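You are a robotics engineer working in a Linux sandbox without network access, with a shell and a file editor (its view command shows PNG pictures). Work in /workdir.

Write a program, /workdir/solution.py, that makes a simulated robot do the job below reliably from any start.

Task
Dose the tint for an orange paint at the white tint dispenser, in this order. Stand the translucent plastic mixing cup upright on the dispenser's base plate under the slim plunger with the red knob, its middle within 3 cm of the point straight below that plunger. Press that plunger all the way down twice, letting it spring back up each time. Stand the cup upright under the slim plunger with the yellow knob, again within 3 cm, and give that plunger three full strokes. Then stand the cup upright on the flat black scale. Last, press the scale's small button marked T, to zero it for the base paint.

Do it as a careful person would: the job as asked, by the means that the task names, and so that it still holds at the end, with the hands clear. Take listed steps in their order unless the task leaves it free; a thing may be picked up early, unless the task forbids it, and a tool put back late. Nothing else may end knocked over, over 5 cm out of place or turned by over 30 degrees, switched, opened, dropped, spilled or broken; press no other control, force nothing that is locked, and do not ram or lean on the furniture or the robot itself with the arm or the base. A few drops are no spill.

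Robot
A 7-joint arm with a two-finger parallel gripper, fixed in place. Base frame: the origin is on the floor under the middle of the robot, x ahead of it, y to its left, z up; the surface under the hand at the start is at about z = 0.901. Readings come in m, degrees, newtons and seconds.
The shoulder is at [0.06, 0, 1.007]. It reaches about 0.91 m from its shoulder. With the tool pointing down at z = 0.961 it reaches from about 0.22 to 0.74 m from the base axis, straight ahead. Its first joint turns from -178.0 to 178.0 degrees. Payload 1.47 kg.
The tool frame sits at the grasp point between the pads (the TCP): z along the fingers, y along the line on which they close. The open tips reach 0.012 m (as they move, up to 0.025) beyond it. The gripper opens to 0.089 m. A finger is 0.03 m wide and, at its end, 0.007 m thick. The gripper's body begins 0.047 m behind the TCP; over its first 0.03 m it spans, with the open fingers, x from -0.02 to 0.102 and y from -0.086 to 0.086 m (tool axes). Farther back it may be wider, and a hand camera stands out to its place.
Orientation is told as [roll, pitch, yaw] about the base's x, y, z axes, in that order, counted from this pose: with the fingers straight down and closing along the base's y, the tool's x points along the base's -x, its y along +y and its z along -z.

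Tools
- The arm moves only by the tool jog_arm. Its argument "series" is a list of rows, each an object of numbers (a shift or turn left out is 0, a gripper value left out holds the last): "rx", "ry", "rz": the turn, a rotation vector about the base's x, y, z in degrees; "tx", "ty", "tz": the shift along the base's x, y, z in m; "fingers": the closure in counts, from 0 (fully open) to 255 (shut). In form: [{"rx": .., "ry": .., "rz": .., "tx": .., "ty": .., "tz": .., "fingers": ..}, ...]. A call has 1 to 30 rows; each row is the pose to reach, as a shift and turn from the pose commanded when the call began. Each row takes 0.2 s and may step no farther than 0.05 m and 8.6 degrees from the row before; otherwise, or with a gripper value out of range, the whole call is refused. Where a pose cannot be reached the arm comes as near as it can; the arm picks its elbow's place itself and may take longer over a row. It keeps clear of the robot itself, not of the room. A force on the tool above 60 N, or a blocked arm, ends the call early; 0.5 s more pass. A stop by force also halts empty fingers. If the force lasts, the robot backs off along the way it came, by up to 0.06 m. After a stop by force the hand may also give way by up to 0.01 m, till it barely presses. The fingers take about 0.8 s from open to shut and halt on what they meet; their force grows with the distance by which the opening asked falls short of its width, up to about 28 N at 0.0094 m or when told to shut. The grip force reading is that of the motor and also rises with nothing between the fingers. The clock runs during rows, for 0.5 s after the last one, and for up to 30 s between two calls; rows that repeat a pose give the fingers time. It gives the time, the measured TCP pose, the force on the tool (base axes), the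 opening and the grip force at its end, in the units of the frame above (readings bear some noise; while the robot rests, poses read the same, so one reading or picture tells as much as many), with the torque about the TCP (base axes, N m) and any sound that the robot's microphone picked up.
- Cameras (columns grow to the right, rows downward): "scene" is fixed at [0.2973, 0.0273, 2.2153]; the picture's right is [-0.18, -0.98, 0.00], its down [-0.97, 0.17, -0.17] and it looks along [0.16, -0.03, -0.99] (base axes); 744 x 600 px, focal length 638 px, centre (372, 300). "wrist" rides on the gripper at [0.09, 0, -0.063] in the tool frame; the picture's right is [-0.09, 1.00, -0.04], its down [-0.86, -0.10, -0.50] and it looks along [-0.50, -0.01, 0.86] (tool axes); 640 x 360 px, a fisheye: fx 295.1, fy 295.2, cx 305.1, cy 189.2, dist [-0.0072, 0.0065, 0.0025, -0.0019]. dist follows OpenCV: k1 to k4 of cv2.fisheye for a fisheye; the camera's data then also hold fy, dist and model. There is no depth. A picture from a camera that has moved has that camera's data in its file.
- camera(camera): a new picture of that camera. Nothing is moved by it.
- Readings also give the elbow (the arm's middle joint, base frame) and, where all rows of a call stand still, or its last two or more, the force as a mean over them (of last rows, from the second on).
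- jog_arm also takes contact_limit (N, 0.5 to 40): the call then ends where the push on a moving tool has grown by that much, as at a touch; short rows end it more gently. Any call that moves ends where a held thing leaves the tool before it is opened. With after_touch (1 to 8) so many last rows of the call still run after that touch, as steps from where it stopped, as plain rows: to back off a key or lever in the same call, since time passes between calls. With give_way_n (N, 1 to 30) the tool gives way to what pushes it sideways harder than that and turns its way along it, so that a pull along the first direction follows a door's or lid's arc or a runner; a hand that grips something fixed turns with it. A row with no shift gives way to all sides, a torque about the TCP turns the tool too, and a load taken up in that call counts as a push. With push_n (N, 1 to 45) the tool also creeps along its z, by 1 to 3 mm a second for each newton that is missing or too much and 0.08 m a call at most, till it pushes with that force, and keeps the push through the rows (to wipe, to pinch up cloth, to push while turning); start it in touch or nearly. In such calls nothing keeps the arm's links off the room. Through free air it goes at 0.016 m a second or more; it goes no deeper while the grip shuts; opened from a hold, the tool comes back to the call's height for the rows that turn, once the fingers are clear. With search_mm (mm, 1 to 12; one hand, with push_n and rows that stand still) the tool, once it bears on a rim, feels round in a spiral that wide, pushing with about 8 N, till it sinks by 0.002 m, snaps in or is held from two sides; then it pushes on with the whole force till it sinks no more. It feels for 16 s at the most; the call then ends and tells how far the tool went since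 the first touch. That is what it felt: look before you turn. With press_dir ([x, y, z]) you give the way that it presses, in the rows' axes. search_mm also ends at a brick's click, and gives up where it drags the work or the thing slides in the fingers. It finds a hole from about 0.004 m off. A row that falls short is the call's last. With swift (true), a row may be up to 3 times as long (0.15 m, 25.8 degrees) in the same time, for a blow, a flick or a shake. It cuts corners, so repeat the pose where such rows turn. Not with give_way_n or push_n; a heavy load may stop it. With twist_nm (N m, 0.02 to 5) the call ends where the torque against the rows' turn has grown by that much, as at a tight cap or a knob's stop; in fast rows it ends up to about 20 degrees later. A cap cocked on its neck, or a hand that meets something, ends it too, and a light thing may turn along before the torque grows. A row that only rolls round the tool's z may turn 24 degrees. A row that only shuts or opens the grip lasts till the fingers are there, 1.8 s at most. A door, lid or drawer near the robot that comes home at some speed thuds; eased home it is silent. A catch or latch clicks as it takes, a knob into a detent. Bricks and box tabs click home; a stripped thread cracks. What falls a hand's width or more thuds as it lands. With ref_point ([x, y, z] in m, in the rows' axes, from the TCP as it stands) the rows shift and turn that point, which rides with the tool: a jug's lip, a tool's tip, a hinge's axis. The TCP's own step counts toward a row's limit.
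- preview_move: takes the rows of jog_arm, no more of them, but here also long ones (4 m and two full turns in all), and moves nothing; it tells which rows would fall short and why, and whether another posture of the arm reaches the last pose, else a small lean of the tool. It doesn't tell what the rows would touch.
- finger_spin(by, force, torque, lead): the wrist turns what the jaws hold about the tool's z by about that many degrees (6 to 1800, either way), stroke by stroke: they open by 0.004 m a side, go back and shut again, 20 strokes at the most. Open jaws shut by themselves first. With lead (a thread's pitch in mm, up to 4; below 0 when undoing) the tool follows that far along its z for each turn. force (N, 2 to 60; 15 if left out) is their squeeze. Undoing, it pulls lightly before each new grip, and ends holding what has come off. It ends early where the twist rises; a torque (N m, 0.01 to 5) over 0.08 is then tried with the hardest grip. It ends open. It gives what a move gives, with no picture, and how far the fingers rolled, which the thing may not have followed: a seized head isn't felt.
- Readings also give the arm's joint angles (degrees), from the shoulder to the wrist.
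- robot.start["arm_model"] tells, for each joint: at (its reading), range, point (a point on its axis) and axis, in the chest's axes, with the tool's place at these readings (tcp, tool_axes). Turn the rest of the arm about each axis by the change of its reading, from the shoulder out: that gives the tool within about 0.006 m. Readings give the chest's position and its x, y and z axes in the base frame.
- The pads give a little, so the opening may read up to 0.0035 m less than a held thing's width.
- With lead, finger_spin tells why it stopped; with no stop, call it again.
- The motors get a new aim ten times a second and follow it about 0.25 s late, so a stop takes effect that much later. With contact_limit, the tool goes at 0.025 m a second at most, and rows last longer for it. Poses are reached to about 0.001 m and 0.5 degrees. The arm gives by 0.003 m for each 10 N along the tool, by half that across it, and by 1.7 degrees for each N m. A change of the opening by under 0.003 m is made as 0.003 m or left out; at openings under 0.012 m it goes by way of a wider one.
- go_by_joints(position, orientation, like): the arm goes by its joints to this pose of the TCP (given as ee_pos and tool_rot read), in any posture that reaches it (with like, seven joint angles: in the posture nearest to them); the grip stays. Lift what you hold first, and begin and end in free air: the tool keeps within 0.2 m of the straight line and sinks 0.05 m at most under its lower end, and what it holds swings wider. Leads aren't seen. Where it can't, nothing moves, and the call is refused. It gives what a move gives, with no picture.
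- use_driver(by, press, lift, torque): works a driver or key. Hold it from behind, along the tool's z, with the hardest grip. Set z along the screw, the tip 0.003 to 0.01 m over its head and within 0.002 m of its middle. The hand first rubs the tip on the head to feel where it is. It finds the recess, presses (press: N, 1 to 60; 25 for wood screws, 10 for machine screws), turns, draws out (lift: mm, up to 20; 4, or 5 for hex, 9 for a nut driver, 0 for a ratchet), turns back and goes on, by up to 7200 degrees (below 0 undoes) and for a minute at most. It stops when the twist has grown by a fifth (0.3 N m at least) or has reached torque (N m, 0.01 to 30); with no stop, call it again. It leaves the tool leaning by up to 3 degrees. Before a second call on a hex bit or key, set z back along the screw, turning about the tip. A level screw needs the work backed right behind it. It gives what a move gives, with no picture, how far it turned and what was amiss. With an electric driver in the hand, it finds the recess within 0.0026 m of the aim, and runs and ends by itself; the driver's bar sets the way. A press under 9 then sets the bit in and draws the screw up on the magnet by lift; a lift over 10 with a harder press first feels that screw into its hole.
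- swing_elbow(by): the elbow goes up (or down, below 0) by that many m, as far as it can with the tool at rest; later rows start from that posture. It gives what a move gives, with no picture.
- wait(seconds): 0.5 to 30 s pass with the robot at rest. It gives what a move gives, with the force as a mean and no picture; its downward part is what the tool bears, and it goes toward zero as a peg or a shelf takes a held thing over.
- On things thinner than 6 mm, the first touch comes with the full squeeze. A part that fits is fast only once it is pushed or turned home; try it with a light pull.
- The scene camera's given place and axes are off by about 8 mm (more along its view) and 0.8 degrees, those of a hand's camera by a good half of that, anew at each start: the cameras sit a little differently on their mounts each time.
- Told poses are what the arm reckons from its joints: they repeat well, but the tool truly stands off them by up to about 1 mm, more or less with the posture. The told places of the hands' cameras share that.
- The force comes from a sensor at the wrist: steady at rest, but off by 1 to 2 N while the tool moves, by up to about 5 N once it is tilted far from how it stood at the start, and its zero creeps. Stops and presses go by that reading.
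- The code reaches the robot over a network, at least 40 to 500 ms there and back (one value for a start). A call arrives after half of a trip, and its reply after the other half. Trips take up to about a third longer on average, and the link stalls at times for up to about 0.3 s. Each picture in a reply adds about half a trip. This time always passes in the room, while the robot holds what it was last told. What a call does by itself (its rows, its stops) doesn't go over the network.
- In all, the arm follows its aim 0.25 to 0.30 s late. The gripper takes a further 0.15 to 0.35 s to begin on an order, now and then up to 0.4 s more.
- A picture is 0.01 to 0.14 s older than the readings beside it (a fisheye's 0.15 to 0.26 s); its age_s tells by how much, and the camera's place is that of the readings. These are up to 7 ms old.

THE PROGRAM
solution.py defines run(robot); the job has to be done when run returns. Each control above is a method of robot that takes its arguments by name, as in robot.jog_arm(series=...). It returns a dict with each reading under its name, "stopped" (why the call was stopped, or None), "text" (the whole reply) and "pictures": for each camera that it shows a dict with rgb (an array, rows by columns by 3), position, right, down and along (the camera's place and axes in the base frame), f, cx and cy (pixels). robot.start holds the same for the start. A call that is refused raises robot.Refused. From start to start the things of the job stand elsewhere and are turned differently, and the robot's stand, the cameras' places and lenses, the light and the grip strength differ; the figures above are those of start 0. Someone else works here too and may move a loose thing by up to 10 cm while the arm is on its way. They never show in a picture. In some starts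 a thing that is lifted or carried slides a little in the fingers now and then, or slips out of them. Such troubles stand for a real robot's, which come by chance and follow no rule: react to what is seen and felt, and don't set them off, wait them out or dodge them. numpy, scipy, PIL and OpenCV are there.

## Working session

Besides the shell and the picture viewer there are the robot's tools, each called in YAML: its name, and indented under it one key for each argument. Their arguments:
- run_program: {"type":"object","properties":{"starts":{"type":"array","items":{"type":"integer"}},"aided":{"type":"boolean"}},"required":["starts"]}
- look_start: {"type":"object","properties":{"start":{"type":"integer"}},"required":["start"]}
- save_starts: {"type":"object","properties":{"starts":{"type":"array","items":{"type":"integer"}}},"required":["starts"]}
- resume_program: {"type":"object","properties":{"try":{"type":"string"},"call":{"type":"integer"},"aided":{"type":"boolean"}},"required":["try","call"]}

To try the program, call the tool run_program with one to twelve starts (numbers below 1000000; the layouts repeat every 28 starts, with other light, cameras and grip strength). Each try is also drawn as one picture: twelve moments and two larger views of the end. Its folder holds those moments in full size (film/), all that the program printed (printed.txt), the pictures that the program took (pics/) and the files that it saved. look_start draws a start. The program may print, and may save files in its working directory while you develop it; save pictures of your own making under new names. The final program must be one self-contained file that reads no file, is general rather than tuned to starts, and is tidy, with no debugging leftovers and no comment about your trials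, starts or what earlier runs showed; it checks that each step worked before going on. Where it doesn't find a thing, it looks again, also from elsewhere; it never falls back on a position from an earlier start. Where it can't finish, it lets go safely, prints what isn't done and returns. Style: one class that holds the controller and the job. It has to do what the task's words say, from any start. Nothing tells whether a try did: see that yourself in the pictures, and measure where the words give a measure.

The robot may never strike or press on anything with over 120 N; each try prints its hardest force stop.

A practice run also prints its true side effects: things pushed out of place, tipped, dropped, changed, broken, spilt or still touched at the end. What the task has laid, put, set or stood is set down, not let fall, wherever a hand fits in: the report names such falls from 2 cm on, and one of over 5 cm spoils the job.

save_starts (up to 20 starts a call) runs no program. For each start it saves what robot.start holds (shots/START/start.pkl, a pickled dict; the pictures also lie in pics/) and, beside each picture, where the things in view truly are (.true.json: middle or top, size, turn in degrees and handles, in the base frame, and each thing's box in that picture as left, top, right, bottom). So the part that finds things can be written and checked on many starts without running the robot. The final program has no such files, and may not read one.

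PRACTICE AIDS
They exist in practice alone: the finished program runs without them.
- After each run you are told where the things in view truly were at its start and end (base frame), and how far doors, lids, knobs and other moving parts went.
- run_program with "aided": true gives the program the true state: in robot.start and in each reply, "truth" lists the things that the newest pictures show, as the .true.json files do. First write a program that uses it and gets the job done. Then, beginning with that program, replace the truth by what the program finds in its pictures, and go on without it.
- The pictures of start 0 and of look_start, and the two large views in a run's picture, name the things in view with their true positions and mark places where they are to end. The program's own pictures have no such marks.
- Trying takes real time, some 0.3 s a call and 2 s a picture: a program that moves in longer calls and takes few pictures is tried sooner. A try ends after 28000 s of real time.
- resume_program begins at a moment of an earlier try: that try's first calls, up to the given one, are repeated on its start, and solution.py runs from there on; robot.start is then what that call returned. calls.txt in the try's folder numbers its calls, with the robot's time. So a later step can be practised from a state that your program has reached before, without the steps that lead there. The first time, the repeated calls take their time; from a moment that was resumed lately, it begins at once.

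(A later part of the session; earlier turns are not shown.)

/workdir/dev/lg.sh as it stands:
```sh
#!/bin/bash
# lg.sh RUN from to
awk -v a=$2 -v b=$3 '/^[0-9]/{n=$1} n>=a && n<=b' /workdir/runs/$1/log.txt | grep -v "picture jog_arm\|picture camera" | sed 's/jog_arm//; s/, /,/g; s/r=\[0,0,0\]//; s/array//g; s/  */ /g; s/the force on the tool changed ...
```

run_program:
  starts: [224,225,226,227,228,229,230,231,232,233]
  aided: true

```text
start 224: the program ran to its end; ended at 276 s after 252 calls; force stops 0; side effects: none; picture: runs/032_start224/film.png
truly, at the start (base frame, m): mixing cup middle [0.442, -0.064, 0.957], turned 91.0 degrees; tint dispenser stand top [0.626, -0.114, 0.913], turned -94.0 degrees; red tint plunger middle [0.63, 0.067, 1.271], slid to -0.0 (shut 0.0, open 0.016); yellow tint plunger middle [0.62, -0.053, 1.271], slid to -0.0 (shut 0.0, open 0.016); paint scale pan top [0.468, 0.224, 0.919], turned -95.0 degrees; paint scale tare button middle [0.36, 0.179, 0.92], slid to -0.0 (shut 0.0, open 0.002); air vent cover middle [0.368, 0.057, 0.911], turned 176.0 degrees; blue tint plunger middle [0.611, -0.173, 1.271], slid to -0.0 (shut 0.0, open 0.016); paddle stick middle [0.314, -0.124, 0.904], turned -94.0 degrees; paint tin lid middle [0.407, -0.272, 1.011], turned -46.0 degrees; paint scale middle [0.45, 0.226, 0.91], turned -95.0 degrees; white base tin middle [0.407, -0.272, 0.955], turned -46.0 degrees; black tint plunger middle [0.602, -0.292, 1.271], slid to -0.0 (shut 0.0, open 0.016)
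truly, at the end (base frame, m): mixing cup middle [0.47, 0.225, 0.975], turned 108.0 degrees; tint dispenser stand top [0.626, -0.114, 0.913], turned -94.0 degrees; red tint plunger middle [0.63, 0.067, 1.271], slid to -0.0 (shut 0.0, open 0.016); yellow tint plunger middle [0.62, -0.053, 1.271], slid to -0.0 (shut 0.0, open 0.016); paint scale pan top [0.468, 0.224, 0.919], turned -95.0 degrees; paint scale tare button middle [0.36, 0.179, 0.92], slid to -0.0 (shut 0.0, open 0.002); paint scale middle [0.45, 0.226, 0.91], turned -95.0 degrees; air vent cover middle [0.368, 0.057, 0.911], turned 176.0 degrees; paddle stick middle [0.314, -0.124, 0.904], turned -94.0 degrees
truly, parts that move: red tint plunger slides from 0 (shut) to 16 (open) mm: -0 at the start, -0 to 16 on the way, -0 at the end; yellow tint plunger slides from 0 (shut) to 16 (open) mm: -0 at the start, -0 to 16 on the way, -0 at the end; paint scale tare button slides from 0 (shut) to 2 (open) mm: -0 at the start, -0 to 2 on the way, -0 at the end; blue tint plunger slides from 0 (shut) to 16 (open) mm: -0 at the start, -0 to -0 on the way, -0 at the end; black tint plunger slides from 0 (shut) to 16 (open) mm: -0 at the start, -0 to -0 on the way, -0 at the end; label printer print button slides from 0 (shut) to 4 (open) mm: -0 at the start, -0 to -0 on the way, -0 at the end; label printer power switch turns from -12 (shut) to 12 (open) degrees: -12 at the start, -12 to -12 on the way, -12 at the end; label printer lid turns from 0 (shut) to 100 (open) degrees: -0 at the start, -0 to -0 on the way, -0 at the end
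Done: find the dispenser.
Done: find the cup.
The cup slipped or was held up on its way.
The cup stands 5 mm from the point below the red plunger.
The red plunger went down 16.8 mm.
The red plunger went down 16.9 mm.
Done: dose the red tint.
The cup stands 5 mm from the point below the yellow plunger.
The yellow plunger went down 15.1 mm.
The yellow plunger went down 15.3 mm.
The yellow plunger went down 15.0 mm.
Done: dose the yellow tint.
Done: stand the cup on the scale.
Done: zero the scale.

start 225: the program ran to its end; ended at 348 s after 256 calls; force stops 0; side effects: none; picture: runs/032_start225/film.png
truly, at the start (base frame, m): mixing cup middle [0.428, 0.05, 0.956], turned 79.0 degrees; tint dispenser stand top [0.642, -0.043, 0.913], turned -94.0 degrees; red tint plunger middle [0.644, 0.137, 1.27], slid to -0.0 (shut 0.0, open 0.016); yellow tint plunger middle [0.636, 0.017, 1.27], slid to -0.0 (shut 0.0, open 0.016); paint scale pan top [0.474, 0.422, 0.919], turned -85.0 degrees; paint scale tare button middle [0.375, 0.359, 0.92], slid to -0.0 (shut 0.0, open 0.002); paint tin lid middle [0.437, -0.081, 1.011], turned -91.0 degrees; blue tint plunger middle [0.627, -0.102, 1.27], slid to -0.0 (shut 0.0, open 0.016); white base tin middle [0.437, -0.081, 0.954], turned -91.0 degrees; paddle stick middle [0.338, 0.063, 0.903], turned -94.0 degrees; air vent cover middle [0.392, 0.251, 0.911], turned 163.0 degrees; black tint plunger middle [0.619, -0.222, 1.27], slid to -0.0 (shut 0.0, open 0.016); eggshell paint tin middle [0.391, -0.219, 0.965], turned -44.0 degrees
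truly, at the end (base frame, m): mixing cup middle [0.478, 0.422, 0.974], turned 124.0 degrees; tint dispenser stand top [0.642, -0.043, 0.913], turned -94.0 degrees; red tint plunger middle [0.644, 0.137, 1.27], slid to -0.0 (shut 0.0, open 0.016); yellow tint plunger middle [0.636, 0.017, 1.27], slid to -0.0 (shut 0.0, open 0.016); paint scale pan top [0.474, 0.422, 0.919], turned -85.0 degrees; paint scale tare button middle [0.375, 0.359, 0.92], slid to -0.0 (shut 0.0, open 0.002); paint scale middle [0.456, 0.421, 0.91], turned -85.0 degrees; air vent cover middle [0.392, 0.251, 0.911], turned 163.0 degrees; paddle stick middle [0.338, 0.063, 0.903], turned -94.0 degrees; spray booth fan switch middle [0.504, 0.608, 1.371], turned to -12.0 degrees (shut -12.0, open 12.0)
truly, parts that move: red tint plunger slides from 0 (shut) to 16 (open) mm: -0 at the start, -0 to 16 on the way, -0 at the end; yellow tint plunger slides from 0 (shut) to 16 (open) mm: -0 at the start, -0 to 16 on the way, -0 at the end; paint scale tare button slides from 0 (shut) to 2 (open) mm: -0 at the start, -0 to 2 on the way, -0 at the end; blue tint plunger slides from 0 (shut) to 16 (open) mm: -0 at the start, -0 to -0 on the way, -0 at the end; black tint plunger slides from 0 (shut) to 16 (open) mm: -0 at the start, -0 to -0 on the way, -0 at the end; spray booth fan switch turns from -12 (shut) to 12 (open) degrees: -12 at the start, -12 to -12 on the way, -12 at the end; label printer print button slides from 0 (shut) to 4 (open) mm: -0 at the start, -0 to -0 on the way, -0 at the end; label printer power switch turns from -12 (shut) to 12 (open) degrees: -12 at the start, -12 to -12 on the way, -12 at the end
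Done: find the dispenser.
Done: find the cup.
The cup stands 7 mm from the point below the red plunger.
The red plunger went down 16.7 mm.
The red plunger went down 16.8 mm.
Done: dose the red tint.
The cup stands 6 mm from the point below the yellow plunger.
The yellow plunger went down 16.0 mm.
The yellow plunger went down 15.8 mm.
The yellow plunger went down 15.7 mm.
Done: dose the yellow tint.
Done: stand the cup on the scale.
Done: zero the scale.

start 226: the program ran to its end; ended at 308 s after 249 calls; force stops 0; side effects: none; picture: runs/032_start226/film.png
truly, at the start (base frame, m): mixing cup middle [0.401, 0.105, 0.948], turned 56.0 degrees; tint dispenser stand top [0.608, 0.12, 0.905], turned -84.0 degrees; red tint plunger middle [0.58, 0.298, 1.262], slid to -0.0 (shut 0.0, open 0.016); yellow tint plunger middle [0.592, 0.178, 1.262], slid to -0.0 (shut 0.0, open 0.016); paint scale pan top [0.371, 0.424, 0.911], turned -88.0 degrees; paint scale tare button middle [0.268, 0.366, 0.912], slid to -0.0 (shut 0.0, open 0.002); paint tin lid middle [0.427, -0.078, 1.003], turned -33.0 degrees; blue tint plunger middle [0.604, 0.059, 1.262], slid to -0.0 (shut 0.0, open 0.016); black tint plunger middle [0.616, -0.06, 1.262], slid to -0.0 (shut 0.0, open 0.016); white base tin middle [0.427, -0.078, 0.946], turned -33.0 degrees; paddle stick middle [0.303, 0.056, 0.895], turned -84.0 degrees; eggshell paint tin middle [0.403, -0.217, 0.957], turned -107.0 degrees; air vent cover middle [0.329, 0.237, 0.903], turned 162.0 degrees
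truly, at the end (base frame, m): mixing cup middle [0.375, 0.425, 0.966], turned 101.0 degrees; tint dispenser stand top [0.608, 0.12, 0.905], turned -84.0 degrees; red tint plunger middle [0.58, 0.298, 1.262], slid to -0.0 (shut 0.0, open 0.016); yellow tint plunger middle [0.592, 0.178, 1.262], slid to -0.0 (shut 0.0, open 0.016); paint scale pan top [0.371, 0.424, 0.911], turned -88.0 degrees; paint scale tare button middle [0.268, 0.366, 0.912], slid to -0.0 (shut 0.0, open 0.002); paint scale middle [0.353, 0.423, 0.902], turned -88.0 degrees; air vent cover middle [0.329, 0.237, 0.903], turned 162.0 degrees; paddle stick middle [0.303, 0.056, 0.895], turned -84.0 degrees
truly, parts that move: red tint plunger slides from 0 (shut) to 16 (open) mm: -0 at the start, -0 to 16 on the way, -0 at the end; yellow tint plunger slides from 0 (shut) to 16 (open) mm: -0 at the start, -0 to 16 on the way, -0 at the end; paint scale tare button slides from 0 (shut) to 2 (open) mm: -0 at the start, -0 to 2 on the way, -0 at the end; blue tint plunger slides from 0 (shut) to 16 (open) mm: -0 at the start, -0 to -0 on the way, -0 at the end; black tint plunger slides from 0 (shut) to 16 (open) mm: -0 at the start, -0 to -0 on the way, -0 at the end; label printer print button slides from 0 (shut) to 4 (open) mm: -0 at the start, -0 to -0 on the way, -0 at the end; label printer power switch turns from -12 (shut) to 12 (open) degrees: -12 at the start, -12 to -12 on the way, -12 at the end; label printer lid turns from 0 (shut) to 100 (open) degrees: -0 at the start, -0 to -0 on the way, -0 at the end
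Done: find the dispenser.
Done: find the cup.
The cup stands 7 mm from the point below the red plunger.
The red plunger went down 16.4 mm.
The red plunger went down 16.5 mm.
Done: dose the red tint.
The cup stands 4 mm from the point below the yellow plunger.
The yellow plunger went down 16.3 mm.
The yellow plunger went down 16.0 mm.
The yellow plunger went down 16.2 mm.
Done: dose the yellow tint.
Done: stand the cup on the scale.
Done: zero the scale.

start 227: the program ran to its end; ended at 270 s after 246 calls; force stops 0; side effects: none; picture: runs/032_start227/film.png
truly, at the start (base frame, m): mixing cup middle [0.395, -0.312, 0.959], turned 138.0 degrees; tint dispenser stand top [0.468, -0.522, 0.916], turned -135.0 degrees; red tint plunger middle [0.588, -0.387, 1.274], slid to -0.0 (shut 0.0, open 0.016); yellow tint plunger middle [0.503, -0.473, 1.274], slid to -0.0 (shut 0.0, open 0.016); paint scale pan top [0.656, -0.065, 0.922], turned -144.0 degrees; paint scale tare button middle [0.55, -0.013, 0.923], slid to -0.0 (shut 0.0, open 0.002); air vent cover middle [0.486, -0.127, 0.914], turned 144.0 degrees; paddle stick middle [0.299, -0.247, 0.907], turned -135.0 degrees; paint scale middle [0.645, -0.05, 0.913], turned -144.0 degrees
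truly, at the end (base frame, m): mixing cup middle [0.66, -0.065, 0.977], turned 164.0 degrees; tint dispenser stand top [0.468, -0.522, 0.916], turned -135.0 degrees; red tint plunger middle [0.588, -0.387, 1.274], slid to -0.0 (shut 0.0, open 0.016); yellow tint plunger middle [0.503, -0.473, 1.274], slid to -0.0 (shut 0.0, open 0.016); paint scale pan top [0.656, -0.065, 0.922], turned -144.0 degrees; paint scale tare button middle [0.55, -0.013, 0.923], slid to -0.0 (shut 0.0, open 0.002); paint scale middle [0.645, -0.05, 0.913], turned -144.0 degrees; air vent cover middle [0.486, -0.127, 0.914], turned 144.0 degrees; spray booth fan switch middle [0.787, 0.062, 1.375], turned to -12.0 degrees (shut -12.0, open 12.0); paddle stick middle [0.299, -0.247, 0.907], turned -135.0 degrees
truly, parts that move: red tint plunger slides from 0 (shut) to 16 (open) mm: -0 at the start, -0 to 16 on the way, -0 at the end; yellow tint plunger slides from 0 (shut) to 16 (open) mm: -0 at the start, -0 to 16 on the way, -0 at the end; paint scale tare button slides from 0 (shut) to 2 (open) mm: -0 at the start, -0 to 2 on the way, -0 at the end; blue tint plunger slides from 0 (shut) to 16 (open) mm: -0 at the start, -0 to -0 on the way, -0 at the end; black tint plunger slides from 0 (shut) to 16 (open) mm: -0 at the start, -0 to -0 on the way, -0 at the end; spray booth fan switch turns from -12 (shut) to 12 (open) degrees: -12 at the start, -12 to -12 on the way, -12 at the end; label printer print button slides from 0 (shut) to 4 (open) mm: -0 at the start, -0 to -0 on the way, -0 at the end; label printer power switch turns from -12 (shut) to 12 (open) degrees: -12 at the start, -12 to -12 on the way, -12 at the end
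Done: find the dispenser.
Done: find the cup.
The cup stands 4 mm from the point below the red plunger.
The red plunger went down 17.2 mm.
The red plunger went down 17.0 mm.
Done: dose the red tint.
The cup stands 2 mm from the point below the yellow plunger.
The yellow plunger went down 15.5 mm.
The yellow plunger went down 15.6 mm.
The yellow plunger went down 15.7 mm.
Done: dose the yellow tint.
Done: stand the cup on the scale.
Done: zero the scale.

start 228: the program ran to its end; ended at 315 s after 260 calls; force stops 0; side effects: none; picture: runs/032_start228/film.png
truly, at the start (base frame, m): mixing cup middle [0.484, 0.077, 0.953], turned -176.0 degrees; tint dispenser stand top [0.682, -0.009, 0.91], turned -84.0 degrees; red tint plunger middle [0.652, 0.169, 1.267], slid to -0.0 (shut 0.0, open 0.016); yellow tint plunger middle [0.666, 0.049, 1.267], slid to -0.0 (shut 0.0, open 0.016); paint scale pan top [0.448, 0.38, 0.916], turned -97.0 degrees; paint scale tare button middle [0.338, 0.338, 0.917], slid to -0.0 (shut 0.0, open 0.002); paint tin lid middle [0.48, -0.103, 1.008], turned -50.0 degrees; blue tint plunger middle [0.679, -0.07, 1.267], slid to -0.0 (shut 0.0, open 0.016); air vent cover middle [0.39, 0.214, 0.908], turned -173.0 degrees; paddle stick middle [0.367, 0.019, 0.9], turned -84.0 degrees; white base tin middle [0.48, -0.103, 0.951], turned -50.0 degrees; black tint plunger middle [0.692, -0.189, 1.267], slid to -0.0 (shut 0.0, open 0.016); paint scale middle [0.43, 0.382, 0.907], turned -97.0 degrees
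truly, at the end (base frame, m): mixing cup middle [0.447, 0.379, 0.971], turned -141.0 degrees; tint dispenser stand top [0.682, -0.009, 0.91], turned -84.0 degrees; red tint plunger middle [0.652, 0.169, 1.267], slid to -0.0 (shut 0.0, open 0.016); yellow tint plunger middle [0.666, 0.049, 1.267], slid to -0.0 (shut 0.0, open 0.016); paint scale pan top [0.448, 0.38, 0.916], turned -97.0 degrees; paint scale tare button middle [0.338, 0.338, 0.917], slid to -0.0 (shut 0.0, open 0.002); paint scale middle [0.43, 0.382, 0.907], turned -97.0 degrees; air vent cover middle [0.39, 0.214, 0.908], turned -173.0 degrees; paddle stick middle [0.367, 0.019, 0.9], turned -84.0 degrees
truly, parts that move: red tint plunger slides from 0 (shut) to 16 (open) mm: -0 at the start, -0 to 16 on the way, -0 at the end; yellow tint plunger slides from 0 (shut) to 16 (open) mm: -0 at the start, -0 to 16 on the way, -0 at the end; paint scale tare button slides from 0 (shut) to 2 (open) mm: -0 at the start, -0 to 2 on the way, -0 at the end; blue tint plunger slides from 0 (shut) to 16 (open) mm: -0 at the start, -0 to -0 on the way, -0 at the end; black tint plunger slides from 0 (shut) to 16 (open) mm: -0 at the start, -0 to -0 on the way, -0 at the end; label printer print button slides from 0 (shut) to 4 (open) mm: -0 at the start, -0 to -0 on the way, -0 at the end; label printer power switch turns from -12 (shut) to 12 (open) degrees: -12 at the start, -12 to -12 on the way, -12 at the end; label printer lid turns from 0 (shut) to 100 (open) degrees: -0 at the start, -0 to -0 on the way, -0 at the end
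Done: find the dispenser.
Done: find the cup.
The cup stands 2 mm from the point below the red plunger.
The red plunger went down 17.1 mm.
The red plunger went down 17.2 mm.
Done: dose the red tint.
The cup stands 5 mm from the point below the yellow plunger.
The yellow plunger went down 16.1 mm.
The yellow plunger went down 16.3 mm.
The yellow plunger went down 16.2 mm.
Done: dose the yellow tint.
Done: stand the cup on the scale.
Done: zero the scale.

start 229: the program ran to its end; ended at 298 s after 260 calls; force stops 0; side effects: none; picture: runs/032_start229/film.png
truly, at the start (base frame, m): mixing cup middle [0.367, 0.265, 0.963], turned -19.0 degrees; tint dispenser stand top [0.619, 0.297, 0.919], turned -43.0 degrees; red tint plunger middle [0.481, 0.413, 1.277], slid to -0.0 (shut 0.0, open 0.016); yellow tint plunger middle [0.568, 0.331, 1.277], slid to -0.0 (shut 0.0, open 0.016); paint scale pan top [0.164, 0.472, 0.925], turned -43.0 degrees; paint scale tare button middle [0.134, 0.359, 0.926], slid to -0.0 (shut 0.0, open 0.002); paint tin lid middle [0.508, 0.119, 1.017], turned -60.0 degrees; paddle stick middle [0.362, 0.12, 0.91], turned -45.0 degrees; white base tin middle [0.508, 0.119, 0.961], turned -60.0 degrees; eggshell paint tin middle [0.596, -0.016, 0.971], turned -1.0 degrees; blue tint plunger middle [0.656, 0.248, 1.277], slid to -0.0 (shut 0.0, open 0.016); air vent cover middle [0.233, 0.29, 0.917], turned -133.0 degrees; black tint plunger middle [0.743, 0.166, 1.277], slid to -0.0 (shut 0.0, open 0.016)
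truly, at the end (base frame, m): mixing cup middle [0.167, 0.476, 0.981], turned -24.0 degrees; tint dispenser stand top [0.619, 0.297, 0.919], turned -43.0 degrees; red tint plunger middle [0.481, 0.413, 1.277], slid to -0.0 (shut 0.0, open 0.016); yellow tint plunger middle [0.568, 0.331, 1.277], slid to -0.0 (shut 0.0, open 0.016); paint scale pan top [0.164, 0.472, 0.925], turned -43.0 degrees; paint scale tare button middle [0.134, 0.359, 0.926], slid to -0.0 (shut 0.0, open 0.002); paint scale middle [0.152, 0.459, 0.916], turned -43.0 degrees; air vent cover middle [0.233, 0.29, 0.917], turned -133.0 degrees; paddle stick middle [0.362, 0.12, 0.91], turned -45.0 degrees; label printer print button middle [0.384, 0.616, 1.013], slid to -0.0 (shut 0.0, open 0.004); label printer power switch middle [0.326, 0.671, 1.01], turned to -12.0 degrees (shut -12.0, open 12.0)
truly, parts that move: red tint plunger slides from 0 (shut) to 16 (open) mm: -0 at the start, -0 to 16 on the way, -0 at the end; yellow tint plunger slides from 0 (shut) to 16 (open) mm: -0 at the start, -0 to 16 on the way, -0 at the end; paint scale tare button slides from 0 (shut) to 2 (open) mm: -0 at the start, -0 to 2 on the way, -0 at the end; blue tint plunger slides from 0 (shut) to 16 (open) mm: -0 at the start, -0 to -0 on the way, -0 at the end; black tint plunger slides from 0 (shut) to 16 (open) mm: -0 at the start, -0 to -0 on the way, -0 at the end; label printer print button slides from 0 (shut) to 4 (open) mm: -0 at the start, -0 to -0 on the way, -0 at the end; label printer power switch turns from -12 (shut) to 12 (open) degrees: -12 at the start, -12 to -12 on the way, -12 at the end; label printer lid turns from 0 (shut) to 100 (open) degrees: -0 at the start, -0 to -0 on the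 way, -0 at the end
Done: find the dispenser.
Done: find the cup.
The cup slipped or was held up on its way.
The cup stands 3 mm from the point below the red plunger.
The red plunger went down 16.9 mm.
The red plunger went down 17.0 mm.
Done: dose the red tint.
The cup stands 6 mm from the point below the yellow plunger.
The yellow plunger went down 15.2 mm.
The yellow plunger went down 15.3 mm.
The yellow plunger went down 15.2 mm.
Done: dose the yellow tint.
Done: stand the cup on the scale.
Done: zero the scale.

start 230: the program ran to its end; ended at 317 s after 278 calls; force stops 0; side effects: none; picture: runs/032_start230/film.png
truly, at the start (base frame, m): mixing cup middle [0.501, 0.202, 0.962], turned -121.0 degrees; tint dispenser stand top [0.622, 0.339, 0.919], turned -39.0 degrees; red tint plunger middle [0.475, 0.443, 1.276], slid to -0.0 (shut 0.0, open 0.016); yellow tint plunger middle [0.569, 0.368, 1.276], slid to -0.0 (shut 0.0, open 0.016); paint scale pan top [0.245, 0.393, 0.925], turned -35.0 degrees; paint scale tare button middle [0.231, 0.276, 0.926], slid to -0.0 (shut 0.0, open 0.002); paddle stick middle [0.47, 0.086, 0.909], turned -47.0 degrees; air vent cover middle [0.335, 0.222, 0.917], turned -129.0 degrees; paint tin lid middle [0.624, 0.079, 1.017], turned -54.0 degrees; white base tin middle [0.624, 0.079, 0.96], turned -54.0 degrees; blue tint plunger middle [0.662, 0.294, 1.276], slid to -0.0 (shut 0.0, open 0.016)
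truly, at the end (base frame, m): mixing cup middle [0.244, 0.396, 0.98], turned -89.0 degrees; tint dispenser stand top [0.622, 0.339, 0.919], turned -39.0 degrees; red tint plunger middle [0.475, 0.443, 1.276], slid to -0.0 (shut 0.0, open 0.016); yellow tint plunger middle [0.569, 0.368, 1.276], slid to -0.0 (shut 0.0, open 0.016); paint scale pan top [0.245, 0.393, 0.925], turned -35.0 degrees; paint scale tare button middle [0.231, 0.276, 0.926], slid to -0.0 (shut 0.0, open 0.002); paint scale middle [0.235, 0.378, 0.916], turned -35.0 degrees; air vent cover middle [0.335, 0.222, 0.917], turned -129.0 degrees; paddle stick middle [0.47, 0.086, 0.909], turned -47.0 degrees; spray booth fan switch middle [0.008, 0.595, 1.378], turned to -12.0 degrees (shut -12.0, open 12.0)
truly, parts that move: red tint plunger slides from 0 (shut) to 16 (open) mm: -0 at the start, -0 to 16 on the way, -0 at the end; yellow tint plunger slides from 0 (shut) to 16 (open) mm: -0 at the start, -0 to 16 on the way, -0 at the end; paint scale tare button slides from 0 (shut) to 2 (open) mm: -0 at the start, -0 to 1.9 on the way, -0 at the end; blue tint plunger slides from 0 (shut) to 16 (open) mm: -0 at the start, -0 to -0 on the way, -0 at the end; black tint plunger slides from 0 (shut) to 16 (open) mm: -0 at the start, -0 to -0 on the way, -0 at the end; spray booth fan switch turns from -12 (shut) to 12 (open) degrees: -12 at the start, -12 to -12 on the way, -12 at the end; label printer print button slides from 0 (shut) to 4 (open) mm: -0 at the start, -0 to -0 on the way, -0 at the end; label printer power switch turns from -12 (shut) to 12 (open) degrees: -12 at the start, -12 to -12 on the way, -12 at the end
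Done: find the dispenser.
Done: find the cup.
The cup slipped or was held up on its way.
The cup stands 7 mm from the point below the red plunger.
The red plunger went down 17.3 mm.
The red plunger went down 17.1 mm.
Done: dose the red tint.
The cup stands 8 mm from the point below the yellow plunger.
The yellow plunger went down 16.8 mm.
The yellow plunger went down 16.9 mm.
The yellow plunger went down 16.9 mm.
Done: dose the yellow tint.
Done: stand the cup on the scale.
Done: zero the scale.

start 231: the program ran to its end; ended at 314 s after 273 calls; force stops 0; side effects: none; picture: runs/032_start231/film.png
truly, at the start (base frame, m): mixing cup middle [0.247, 0.346, 0.953], turned -114.0 degrees; tint dispenser stand top [0.404, 0.509, 0.91], turned -46.0 degrees; red tint plunger middle [0.272, 0.632, 1.267], slid to -0.0 (shut 0.0, open 0.016); yellow tint plunger middle [0.355, 0.545, 1.267], slid to -0.0 (shut 0.0, open 0.016); paint scale pan top [0.035, 0.611, 0.916], turned -47.0 degrees; paint scale tare button middle [-0.004, 0.5, 0.917], slid to -0.0 (shut 0.0, open 0.002); eggshell paint tin middle [0.441, 0.122, 0.962], turned -11.0 degrees; paint tin lid middle [0.371, 0.25, 1.008], turned -75.0 degrees; white base tin middle [0.371, 0.25, 0.951], turned -75.0 degrees; paint shaker door middle [0.67, -0.07, 1.143], turned to 0.0 degrees (shut 0.0, open 105.0); black tint plunger middle [0.521, 0.372, 1.267], slid to -0.0 (shut 0.0, open 0.016); paddle stick middle [0.202, 0.271, 0.9], turned -46.0 degrees; blue tint plunger middle [0.438, 0.459, 1.267], slid to -0.0 (shut 0.0, open 0.016)
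truly, at the end (base frame, m): mixing cup middle [0.037, 0.614, 0.971], turned -70.0 degrees; tint dispenser stand top [0.404, 0.509, 0.91], turned -46.0 degrees; red tint plunger middle [0.272, 0.632, 1.267], slid to -0.0 (shut 0.0, open 0.016); yellow tint plunger middle [0.355, 0.545, 1.267], slid to -0.0 (shut 0.0, open 0.016); paint scale pan top [0.035, 0.611, 0.916], turned -47.0 degrees; paint scale tare button middle [-0.004, 0.5, 0.917], slid to -0.0 (shut 0.0, open 0.002); paint scale middle [0.022, 0.599, 0.907], turned -47.0 degrees; air vent cover middle [0.113, 0.442, 0.908], turned -138.0 degrees; paddle stick middle [0.202, 0.271, 0.9], turned -46.0 degrees; label printer print button middle [0.184, 0.838, 1.004], slid to -0.0 (shut 0.0, open 0.004)
truly, parts that move: red tint plunger slides from 0 (shut) to 16 (open) mm: -0 at the start, -0 to 16 on the way, -0 at the end; yellow tint plunger slides from 0 (shut) to 16 (open) mm: -0 at the start, -0 to 16 on the way, -0 at the end; paint scale tare button slides from 0 (shut) to 2 (open) mm: -0 at the start, -0 to 2 on the way, -0 at the end; paint shaker door turns from 0 (shut) to 105 (open) degrees: 0 at the start, 0 to 0 on the way, 0 at the end; black tint plunger slides from 0 (shut) to 16 (open) mm: -0 at the start, -0 to -0 on the way, -0 at the end; blue tint plunger slides from 0 (shut) to 16 (open) mm: -0 at the start, -0 to -0 on the way, -0 at the end; label printer print button slides from 0 (shut) to 4 (open) mm: -0 at the start, -0 to -0 on the way, -0 at the end; label printer power switch turns from -12 (shut) to 12 (open) degrees: -12 at the start, -12 to -12 on the way, -12 at the end
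Done: find the dispenser.
Done: find the cup.
The cup slipped or was held up on its way.
The cup stands 6 mm from the point below the red plunger.
The red plunger went down 17.1 mm.
The red plunger went down 17.2 mm.
Done: dose the red tint.
The cup stands 3 mm from the point below the yellow plunger.
The yellow plunger went down 16.8 mm.
The yellow plunger went down 16.9 mm.
The yellow plunger went down 17.0 mm.
Done: dose the yellow tint.
Done: stand the cup on the scale.
Done: zero the scale.

start 232: the program ran to its end; ended at 319 s after 272 calls; force stops 0; side effects: none; picture: runs/032_start232/film.png
truly, at the start (base frame, m): mixing cup middle [0.411, 0.414, 0.946], turned -69.0 degrees; tint dispenser stand top [0.665, 0.226, 0.903], turned -49.0 degrees; red tint plunger middle [0.54, 0.355, 1.261], slid to -0.0 (shut 0.0, open 0.016); yellow tint plunger middle [0.619, 0.264, 1.261], slid to -0.0 (shut 0.0, open 0.016); paint scale pan top [0.218, 0.435, 0.909], turned -51.0 degrees; paint scale tare button middle [0.172, 0.327, 0.91], slid to -0.0 (shut 0.0, open 0.002); paint tin lid middle [0.531, 0.081, 1.002], turned -53.0 degrees; paddle stick middle [0.378, 0.098, 0.894], turned -52.0 degrees; white base tin middle [0.531, 0.081, 0.945], turned -53.0 degrees; blue tint plunger middle [0.697, 0.174, 1.261], slid to -0.0 (shut 0.0, open 0.016); eggshell paint tin middle [0.601, -0.073, 0.955], turned -65.0 degrees; air vent cover middle [0.269, 0.277, 0.901], turned -137.0 degrees
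truly, at the end (base frame, m): mixing cup middle [0.221, 0.435, 0.964], turned -44.0 degrees; tint dispenser stand top [0.665, 0.226, 0.903], turned -49.0 degrees; red tint plunger middle [0.54, 0.355, 1.261], slid to -0.0 (shut 0.0, open 0.016); yellow tint plunger middle [0.619, 0.264, 1.261], slid to -0.0 (shut 0.0, open 0.016); paint scale pan top [0.218, 0.435, 0.909], turned -51.0 degrees; paint scale tare button middle [0.172, 0.327, 0.91], slid to -0.0 (shut 0.0, open 0.002); paint scale middle [0.204, 0.424, 0.9], turned -51.0 degrees; air vent cover middle [0.269, 0.277, 0.901], turned -137.0 degrees; spray booth fan switch middle [0.108, 0.59, 1.362], turned to -12.0 degrees (shut -12.0, open 12.0); paddle stick middle [0.378, 0.098, 0.894], turned -52.0 degrees
truly, parts that move: red tint plunger slides from 0 (shut) to 16 (open) mm: -0 at the start, -0 to 16 on the way, -0 at the end; yellow tint plunger slides from 0 (shut) to 16 (open) mm: -0 at the start, -0 to 16 on the way, -0 at the end; paint scale tare button slides from 0 (shut) to 2 (open) mm: -0 at the start, -0 to 2 on the way, -0 at the end; blue tint plunger slides from 0 (shut) to 16 (open) mm: -0 at the start, -0 to -0 on the way, -0 at the end; black tint plunger slides from 0 (shut) to 16 (open) mm: -0 at the start, -0 to -0 on the way, -0 at the end; spray booth fan switch turns from -12 (shut) to 12 (open) degrees: -12 at the start, -12 to -12 on the way, -12 at the end; label printer print button slides from 0 (shut) to 4 (open) mm: -0 at the start, -0 to -0 on the way, -0 at the end; label printer power switch turns from -12 (shut) to 12 (open) degrees: -12 at the start, -12 to -12 on the way, -12 at the end
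Done: find the dispenser.
Done: find the cup.
The cup stands 8 mm from the point below the red plunger.
The red plunger went down 16.7 mm.
The red plunger went down 16.9 mm.
Done: dose the red tint.
The cup stands 10 mm from the point below the yellow plunger.
The yellow plunger went down 16.2 mm.
The yellow plunger went down 16.5 mm.
The yellow plunger went down 16.0 mm.
Done: dose the yellow tint.
Done: stand the cup on the scale.
Done: zero the scale.

start 233: the program ran to its end; ended at 346 s after 238 calls; force stops 0; side effects: none; picture: runs/032_start233/film.png
truly, at the start (base frame, m): mixing cup middle [0.412, 0.219, 0.954], turned -150.0 degrees; tint dispenser stand top [0.641, 0.317, 0.911], turned -42.0 degrees; red tint plunger middle [0.501, 0.431, 1.268], slid to -0.0 (shut 0.0, open 0.016); yellow tint plunger middle [0.59, 0.35, 1.268], slid to -0.0 (shut 0.0, open 0.016); paint scale pan top [0.173, 0.48, 0.917], turned -55.0 degrees; paint scale tare button middle [0.119, 0.376, 0.918], slid to -0.0 (shut 0.0, open 0.002); paint tin lid middle [0.53, 0.131, 1.009], turned 5.0 degrees; paddle stick middle [0.365, 0.149, 0.901], turned -42.0 degrees; white base tin middle [0.53, 0.131, 0.952], turned 5.0 degrees; eggshell paint tin middle [0.622, 0.011, 0.963], turned -75.0 degrees; air vent cover middle [0.261, 0.306, 0.909], turned -137.0 degrees; blue tint plunger middle [0.679, 0.269, 1.268], slid to -0.0 (shut 0.0, open 0.016)
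truly, at the end (base frame, m): mixing cup middle [0.173, 0.481, 0.972], turned -119.0 degrees; tint dispenser stand top [0.641, 0.317, 0.911], turned -42.0 degrees; red tint plunger middle [0.501, 0.431, 1.268], slid to -0.0 (shut 0.0, open 0.016); yellow tint plunger middle [0.59, 0.35, 1.268], slid to -0.0 (shut 0.0, open 0.016); paint scale pan top [0.173, 0.481, 0.917], turned -55.0 degrees; paint scale tare button middle [0.119, 0.376, 0.918], slid to -0.0 (shut 0.0, open 0.002); paint scale middle [0.158, 0.47, 0.908], turned -55.0 degrees; air vent cover middle [0.261, 0.306, 0.909], turned -137.0 degrees; spray booth fan switch middle [0.044, 0.612, 1.37], turned to -12.0 degrees (shut -12.0, open 12.0); paddle stick middle [0.365, 0.149, 0.901], turned -42.0 degrees; label printer power switch middle [0.341, 0.685, 1.002], turned to -12.0 degrees (shut -12.0, open 12.0)
truly, parts that move: red tint plunger slides from 0 (shut) to 16 (open) mm: -0 at the start, -0 to 16 on the way, -0 at the end; yellow tint plunger slides from 0 (shut) to 16 (open) mm: -0 at the start, -0 to 16 on the way, -0 at the end; paint scale tare button slides from 0 (shut) to 2 (open) mm: -0 at the start, -0 to 2 on the way, -0 at the end; blue tint plunger slides from 0 (shut) to 16 (open) mm: -0 at the start, -0 to -0 on the way, -0 at the end; black tint plunger slides from 0 (shut) to 16 (open) mm: -0 at the start, -0 to -0 on the way, -0 at the end; spray booth fan switch turns from -12 (shut) to 12 (open) degrees: -12 at the start, -12 to -12 on the way, -12 at the end; label printer print button slides from 0 (shut) to 4 (open) mm: -0 at the start, -0 to -0 on the way, -0 at the end; label printer power switch turns from -12 (shut) to 12 (open) degrees: -12 at the start,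 -12 to -12 on the way, -12 at the end
Done: find the dispenser.
Done: find the cup.
The cup stands 8 mm from the point below the red plunger.
The red plunger went down 16.5 mm.
The red plunger went down 16.6 mm.
Done: dose the red tint.
The cup stands 7 mm from the point below the yellow plunger.
The yellow plunger went down 16.6 mm.
The yellow plunger went down 16.6 mm.
The yellow plunger went down 16.5 mm.
Done: dose the yellow tint.
Done: stand the cup on the scale.
Done: zero the scale.
```

```bash
cd /workdir && for s in 224 229 230 231; do echo == $s; n=$(grep -m1 "take_hold" runs/032_start$s/log.txt | cut -d' ' -f1); dev/lg.sh 032_start$s $((n-2)) $((n+22)) 230 | sed 's/dose\/move_cup\///; s/J=\[[^]]*\]//'; done
```

```text
== 224
 fit_cup -> (([ 0.4425,-0.066 , 0.9003]),([0.,0.,1.])) mid [ 0.4425 -0.066 0.9553] TRUE [0.442,-0.064,0.957] tilt 0
31 close_in n=1 d=[0,1,2] -> p=[0.3691,-0.0455,1.0522] F=[-3.0,3.3,-0.5] gap=0.044  
32 take_hold {'contact_limit': 4} n=3 d=[39,-47,-51] -> p=[0.4072,-0.0918,1.0015] F=[-2.8,3.5,-0.5] gap=0.044  
33 take_hold n=8 d=[0,0,0] 245 -> p=[0.407,-0.0919,1.0015] F=[-2.8,3.4,-0.5] gap=0.0108  
34 take_hold n=1 d=[0,0,0] 255 -> p=[0.407,-0.0919,1.0015] F=[-2.6,3.6,-0.5] gap=0.0108  
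35 carry {'contact_limit': 3} n=2 d=[0,0,32] -> p=[0.4066,-0.0916,1.034] F=[-2.9,3.3,-0.7] gap=0.0108  
 fit_cup -> (([ 0.444 ,-0.069 , 0.9347]),([0.,0.,1.])) mid [ 0.444 -0.069 0.9897] TRUE [0.445,-0.068,0.989] tilt 0
38 carry {'contact_limit': 3} n=6 d=[80,59,-3] r=[0,0,2] -> p=[0.4873,-0.0324,1.0306] F=[-2.6,3.2,-0.7] gap=0.0108  
 fit_cup -> (([ 0.5223,-0.0079, 0.9311]),([0.,0.,1.])) mid [ 0.5223 -0.0079 0.9861] TRUE [0.524,-0.008,0.986] tilt 0
41 carry {'contact_limit': 3} n=5 d=[81,58,1] r=[0,0,2] -> p=[0.5691,0.0254,1.0321] F=[-2.5,3.2,-0.6] gap=0.0068  
 fit_cup -> (([0.61 ,0.0548,0.9152]),([0.,0.,1.])) mid [0.61 0.0548 0.9702] TRUE [0.611,0.054,0.971] tilt 3
44 let_go {'contact_limit': 3} n=21 d=[0,0,-60] -> p=[0.569,0.0256,1.0318] F=[-2.7,3.2,-0.3] gap=0.0068  stopped in row 2: CONTACT
45 let_go n=1 d=[0,0,0] 130 -> p=[0.569,0.0256,1.0318] F=[-2.6,3.2,-0.6] gap=0.044  
46 let_go n=8 d=[-81,83,96] -> p=[0.4875,0.1077,1.1274] F=[-2.7,2.9,-0.3] gap=0.044  
47 dose/find_cup/look_at/reachable/reaches preview_move n=1 d=[-19,-14,1] r=[14,25,21] 
48 dose/find_cup/look_at n=7 d=[-19,-14,1] r=[14,25,21] 0 -> p=[0.4687,0.0943,1.1283] F=[-0.7,0.7,-0.6] gap=0.0889  
 fit_cup -> (([0.6104,0.0555,0.9111]),([0.,0.,1.])) mid [0.6104 0.0555 0.9661] TRUE [0.611,0.057,0.969] tilt 0
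51 plan_pinch/reachable/reaches preview_move n=2 d=[108,-66,-116] r=[-13,-25,-22] 
52 plan_pinch/reachable/reaches preview_move n=2 d=[121,-55,-115] r=[-13,-25,-21] 
53 close_in n=7 d=[28,17,-20] r=[-13,-25,-22] 130 -> p=[0.4969,0.1113,1.108] F=[-2.2,3.4,-0.5] gap=0.0431  
== 229
 fit_cup -> (([0.3675,0.2655,0.9078]),([0.,0.,1.])) mid [0.3675 0.2655 0.9628] TRUE [0.367,0.265,0.963] tilt 0
31 close_in n=1 d=[0,-2,2] -> p=[0.3097,0.2149,1.0604] F=[0.4,1.8,-1.8] gap=0.0432  
32 take_hold {'contact_limit': 4} n=3 d=[61,7,-52] -> p=[0.3707,0.2219,1.0078] F=[0.4,1.9,-1.4] gap=0.0432  
33 take_hold n=8 d=[0,0,0] 245 -> p=[0.3706,0.2221,1.008] F=[0.4,1.9,-1.5] gap=0.0109  
34 take_hold n=1 d=[0,0,0] 255 -> p=[0.3707,0.2221,1.008] F=[0.4,1.9,-1.4] gap=0.0109  
35 carry {'contact_limit': 3} n=2 d=[0,0,31] -> p=[0.3706,0.2222,1.0402] F=[0.3,1.8,-1.9] gap=0.0109  
 fit_cup -> (([0.3713,0.268 ,0.9401]),([0.,0.,1.])) mid [0.3713 0.268 0.9951] TRUE [0.371,0.268,0.995] tilt 1
38 carry {'contact_limit': 3} n=6 d=[60,80,-1] -> p=[0.4164,0.2815,1.0418] F=[0.4,1.2,1.1] gap=0.0031  stopped in row 5: CONTACT
 fit_cup -> (([0.4241,0.3334,0.9183]),([0.,0.,1.])) mid [0.4241 0.3334 0.9733] TRUE [0.424,0.334,0.975] tilt 3
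41 carry {'contact_limit': 3} n=2 d=[0,0,21] -> p=[0.4157,0.2824,1.06] F=[0.4,1.9,-2.0] gap=0.0029  
42 let_go n=1 d=[0,0,0] 130 -> p=[0.4157,0.2824,1.06] F=[0.4,1.9,-1.6] gap=0.0439  
43 let_go n=8 d=[-115,-14,96] -> p=[0.3007,0.2679,1.1556] F=[0.4,1.7,-1.5] gap=0.0439  
44 dose/find_cup/look_at/reachable/reaches preview_move n=1 d=[40,55,-6] r=[-8,28,6] 
45 dose/find_cup/look_at n=5 d=[40,55,-6] r=[-8,28,6] 0 -> p=[0.3418,0.323,1.1503] F=[0.6,1.1,-0.1] gap=0.0889  
 fit_cup -> (([0.4071,0.3166,0.9132]),([-0.1311,-0.1264, 0.9833])) mid [0.3999 0.3097 0.9673] TRUE [0.399,0.309,0.969] tilt 11
48 plan_pinch/reachable/reaches preview_move n=2 d=[53,-62,-143] r=[15,-34,-9] 
49 plan_pinch/reachable/reaches preview_move n=2 d=[137,43,-130] r=[8,-27,-6] 
50 close_in n=7 d=[-14,-74,-102] r=[15,-34,-9] 130 -> p=[0.3272,0.2495,1.0483] F=[0.5,1.8,-1.7] gap=0.0437  
 fit_cup -> (([0.4021,0.3152,0.9171]),([-0.0512,-0.1131, 0.9923])) mid [0.3993 0.3089 0.9717] TRUE [0.399,0.309,0.969] tilt 11
53 close_in n=1 d=[-2,-1,3] -> p=[0.3258,0.2486,1.0525] F=[0.4,2.0,-1.6] gap=0.0437  
54 take_hold {'contact_limit': 4} n=3 d=[67,11,-42] -> p=[0.3932,0.26,1.011] F=[0.5,2.1,-1.7] gap=0.0437  
== 230
 fit_cup -> (([0.504 ,0.2025,0.9076]),([0.,0.,1.])) mid [0.504 0.2025 0.9626] TRUE [0.501,0.202,0.962] tilt 1
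31 close_in n=1 d=[0,0,1] -> p=[0.437,0.1596,1.0594] F=[0.1,2.0,0.3] gap=0.0433  
32 take_hold {'contact_limit': 4} n=3 d=[62,0,-51] -> p=[0.4995,0.159,1.0084] F=[-0.4,1.4,0.5] gap=0.0433  
33 take_hold n=8 d=[0,0,0] 245 -> p=[0.4994,0.1588,1.0084] F=[0.1,1.3,0.5] gap=0.0125  
34 take_hold n=1 d=[0,0,0] 255 -> p=[0.4994,0.1588,1.0084] F=[0.0,1.5,0.6] gap=0.0125  
35 carry {'contact_limit': 3} n=2 d=[0,0,31] -> p=[0.4996,0.1592,1.0396] F=[0.4,2.0,0.2] gap=0.0125  
 fit_cup -> (([0.5028,0.2032,0.9414]),([0.,0.,1.])) mid [0.5028 0.2032 0.9964] TRUE [0.502,0.205,0.994] tilt 2
38 carry {'contact_limit': 3} n=5 d=[-9,99,-3] r=[0,0,4] -> p=[0.4901,0.2585,1.0367] F=[0.2,1.3,0.5] gap=0.0097  
 fit_cup -> (([0.4968,0.3037,0.9357]),([0.,0.,1.])) mid [0.4968 0.3037 0.9907] TRUE [0.496,0.306,0.99] tilt 4
41 carry {'contact_limit': 3} n=5 d=[-13,98,3] r=[0,0,4] -> p=[0.4775,0.3567,1.039] F=[0.2,1.7,0.7] gap=0.0064  
 fit_cup -> (([0.4824,0.4086,0.9226]),([0.,0.,1.])) mid [0.4824 0.4086 0.9776] TRUE [0.481,0.41,0.977] tilt 3
44 let_go {'contact_limit': 3} n=21 d=[0,0,-60] -> p=[0.4774,0.3565,1.0381] F=[0.5,1.6,1.0] gap=0.0064  stopped in row 3: CONTACT
45 let_go n=1 d=[0,0,0] 130 -> p=[0.4774,0.3565,1.0381] F=[0.3,1.8,0.8] gap=0.044  
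46 let_go n=8 d=[-114,-17,96] -> p=[0.3627,0.3394,1.1342] F=[0.2,1.4,0.2] gap=0.044  
47 dose/find_cup/look_at/reachable/reaches preview_move n=1 d=[-6,-4,0] r=[-9,27,6] 
48 dose/find_cup/look_at n=5 d=[-6,-4,0] r=[-9,27,6] 0 -> p=[0.357,0.3356,1.134] F=[0.4,0.5,0.2] gap=0.0888  
 fit_cup -> (([0.4862,0.4137,0.9171]),([0.,0.,1.])) mid [0.4862 0.4137 0.9721] TRUE [0.482,0.412,0.974] tilt 0
51 plan_pinch/reachable/reaches preview_move n=2 d=[131,35,-116] r=[9,-28,-7] 
52 plan_pinch/reachable/reaches preview_move n=2 d=[120,61,-115] r=[9,-27,-5] 
53 close_in n=5 d=[16,20,-20] r=[9,-28,-7] 130 -> p=[0.3734,0.356,1.1131] F=[0.5,1.7,0.6] gap=0.0433  
== 231
 fit_cup -> (([0.2491,0.3457,0.8989]),([0.,0.,1.])) mid [0.2491 0.3457 0.9539] TRUE [0.247,0.346,0.953] tilt 0
31 close_in n=1 d=[0,0,-1] -> p=[0.1831,0.3029,1.049] F=[1.7,1.5,-0.8] gap=0.0435  
32 take_hold {'contact_limit': 4} n=3 d=[62,0,-51] -> p=[0.2456,0.3024,0.9985] F=[1.3,1.6,-0.7] gap=0.0435  
33 take_hold n=8 d=[0,0,0] 245 -> p=[0.2457,0.3023,0.9984] F=[1.5,1.7,-0.9] gap=0.0112  
34 take_hold n=1 d=[0,0,0] 255 -> p=[0.2457,0.3023,0.9984] F=[1.5,1.5,-0.9] gap=0.0112  
35 carry {'contact_limit': 3} n=2 d=[0,0,32] -> p=[0.2455,0.3025,1.0306] F=[1.6,1.5,-1.3] gap=0.0112  
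 fit_cup -> (([0.2487,0.346 ,0.9321]),([0.,0.,1.])) mid [0.2487 0.346 0.9871] TRUE [0.25,0.348,0.985] tilt 0
38 carry {'contact_limit': 3} n=5 d=[9,100,-1] r=[0,0,2] -> p=[0.2542,0.402,1.0296] F=[1.7,1.6,-1.0] gap=0.0112  
 fit_cup -> (([0.2553,0.4461,0.9311]),([0.,0.,1.])) mid [0.2553 0.4461 0.9861] TRUE [0.257,0.447,0.985] tilt 1
41 carry {'contact_limit': 3} n=6 d=[9,100,0] r=[0,0,2] -> p=[0.2636,0.5019,1.0295] F=[1.1,1.5,-1.5] gap=0.0112  
 fit_cup -> (([0.2626,0.5459,0.9314]),([0.,0.,1.])) mid [0.2626 0.5459 0.9864] TRUE [0.264,0.547,0.984] tilt 1
44 carry {'contact_limit': 3} n=5 d=[7,81,0] r=[0,0,2] -> p=[0.2681,0.5589,1.0297] F=[1.5,2.0,-0.2] gap=0.007  stopped in row 4: CONTACT
 fit_cup -> (([0.2689,0.6093,0.9126]),([0.,0.,1.])) mid [0.2689 0.6093 0.9676] TRUE [0.272,0.61,0.966] tilt 2
47 let_go {'contact_limit': 3} n=21 d=[0,0,-60] -> p=[0.2681,0.559,1.0297] F=[1.1,2.0,-0.5] gap=0.007  stopped in row 3: CONTACT
48 let_go n=1 d=[0,0,0] 130 -> p=[0.2681,0.559,1.0296] F=[1.1,2.1,-0.6] gap=0.0442  
49 let_go n=8 d=[-115,-14,96] -> p=[0.1533,0.5457,1.1248] F=[1.4,1.9,-0.9] gap=0.0442  
50 dose/find_cup/look_at/reachable/reaches preview_move n=1 d=[1,-25,4] r=[-15,25,34] 
51 dose/find_cup/look_at n=8 d=[1,-25,4] r=[-15,25,34] 0 -> p=[0.1543,0.5203,1.1295] F=[0.5,0.9,-0.6] gap=0.089  
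 fit_cup -> (([0.27 ,0.6069,0.9142]),([0.,0.,1.])) mid [0.27 0.6069 0.9692] TRUE [0.271,0.61,0.965] tilt 0
54 plan_pinch/reachable/reaches preview_move n=2 d=[117,44,-116] r=[14,-25,-34] 
```

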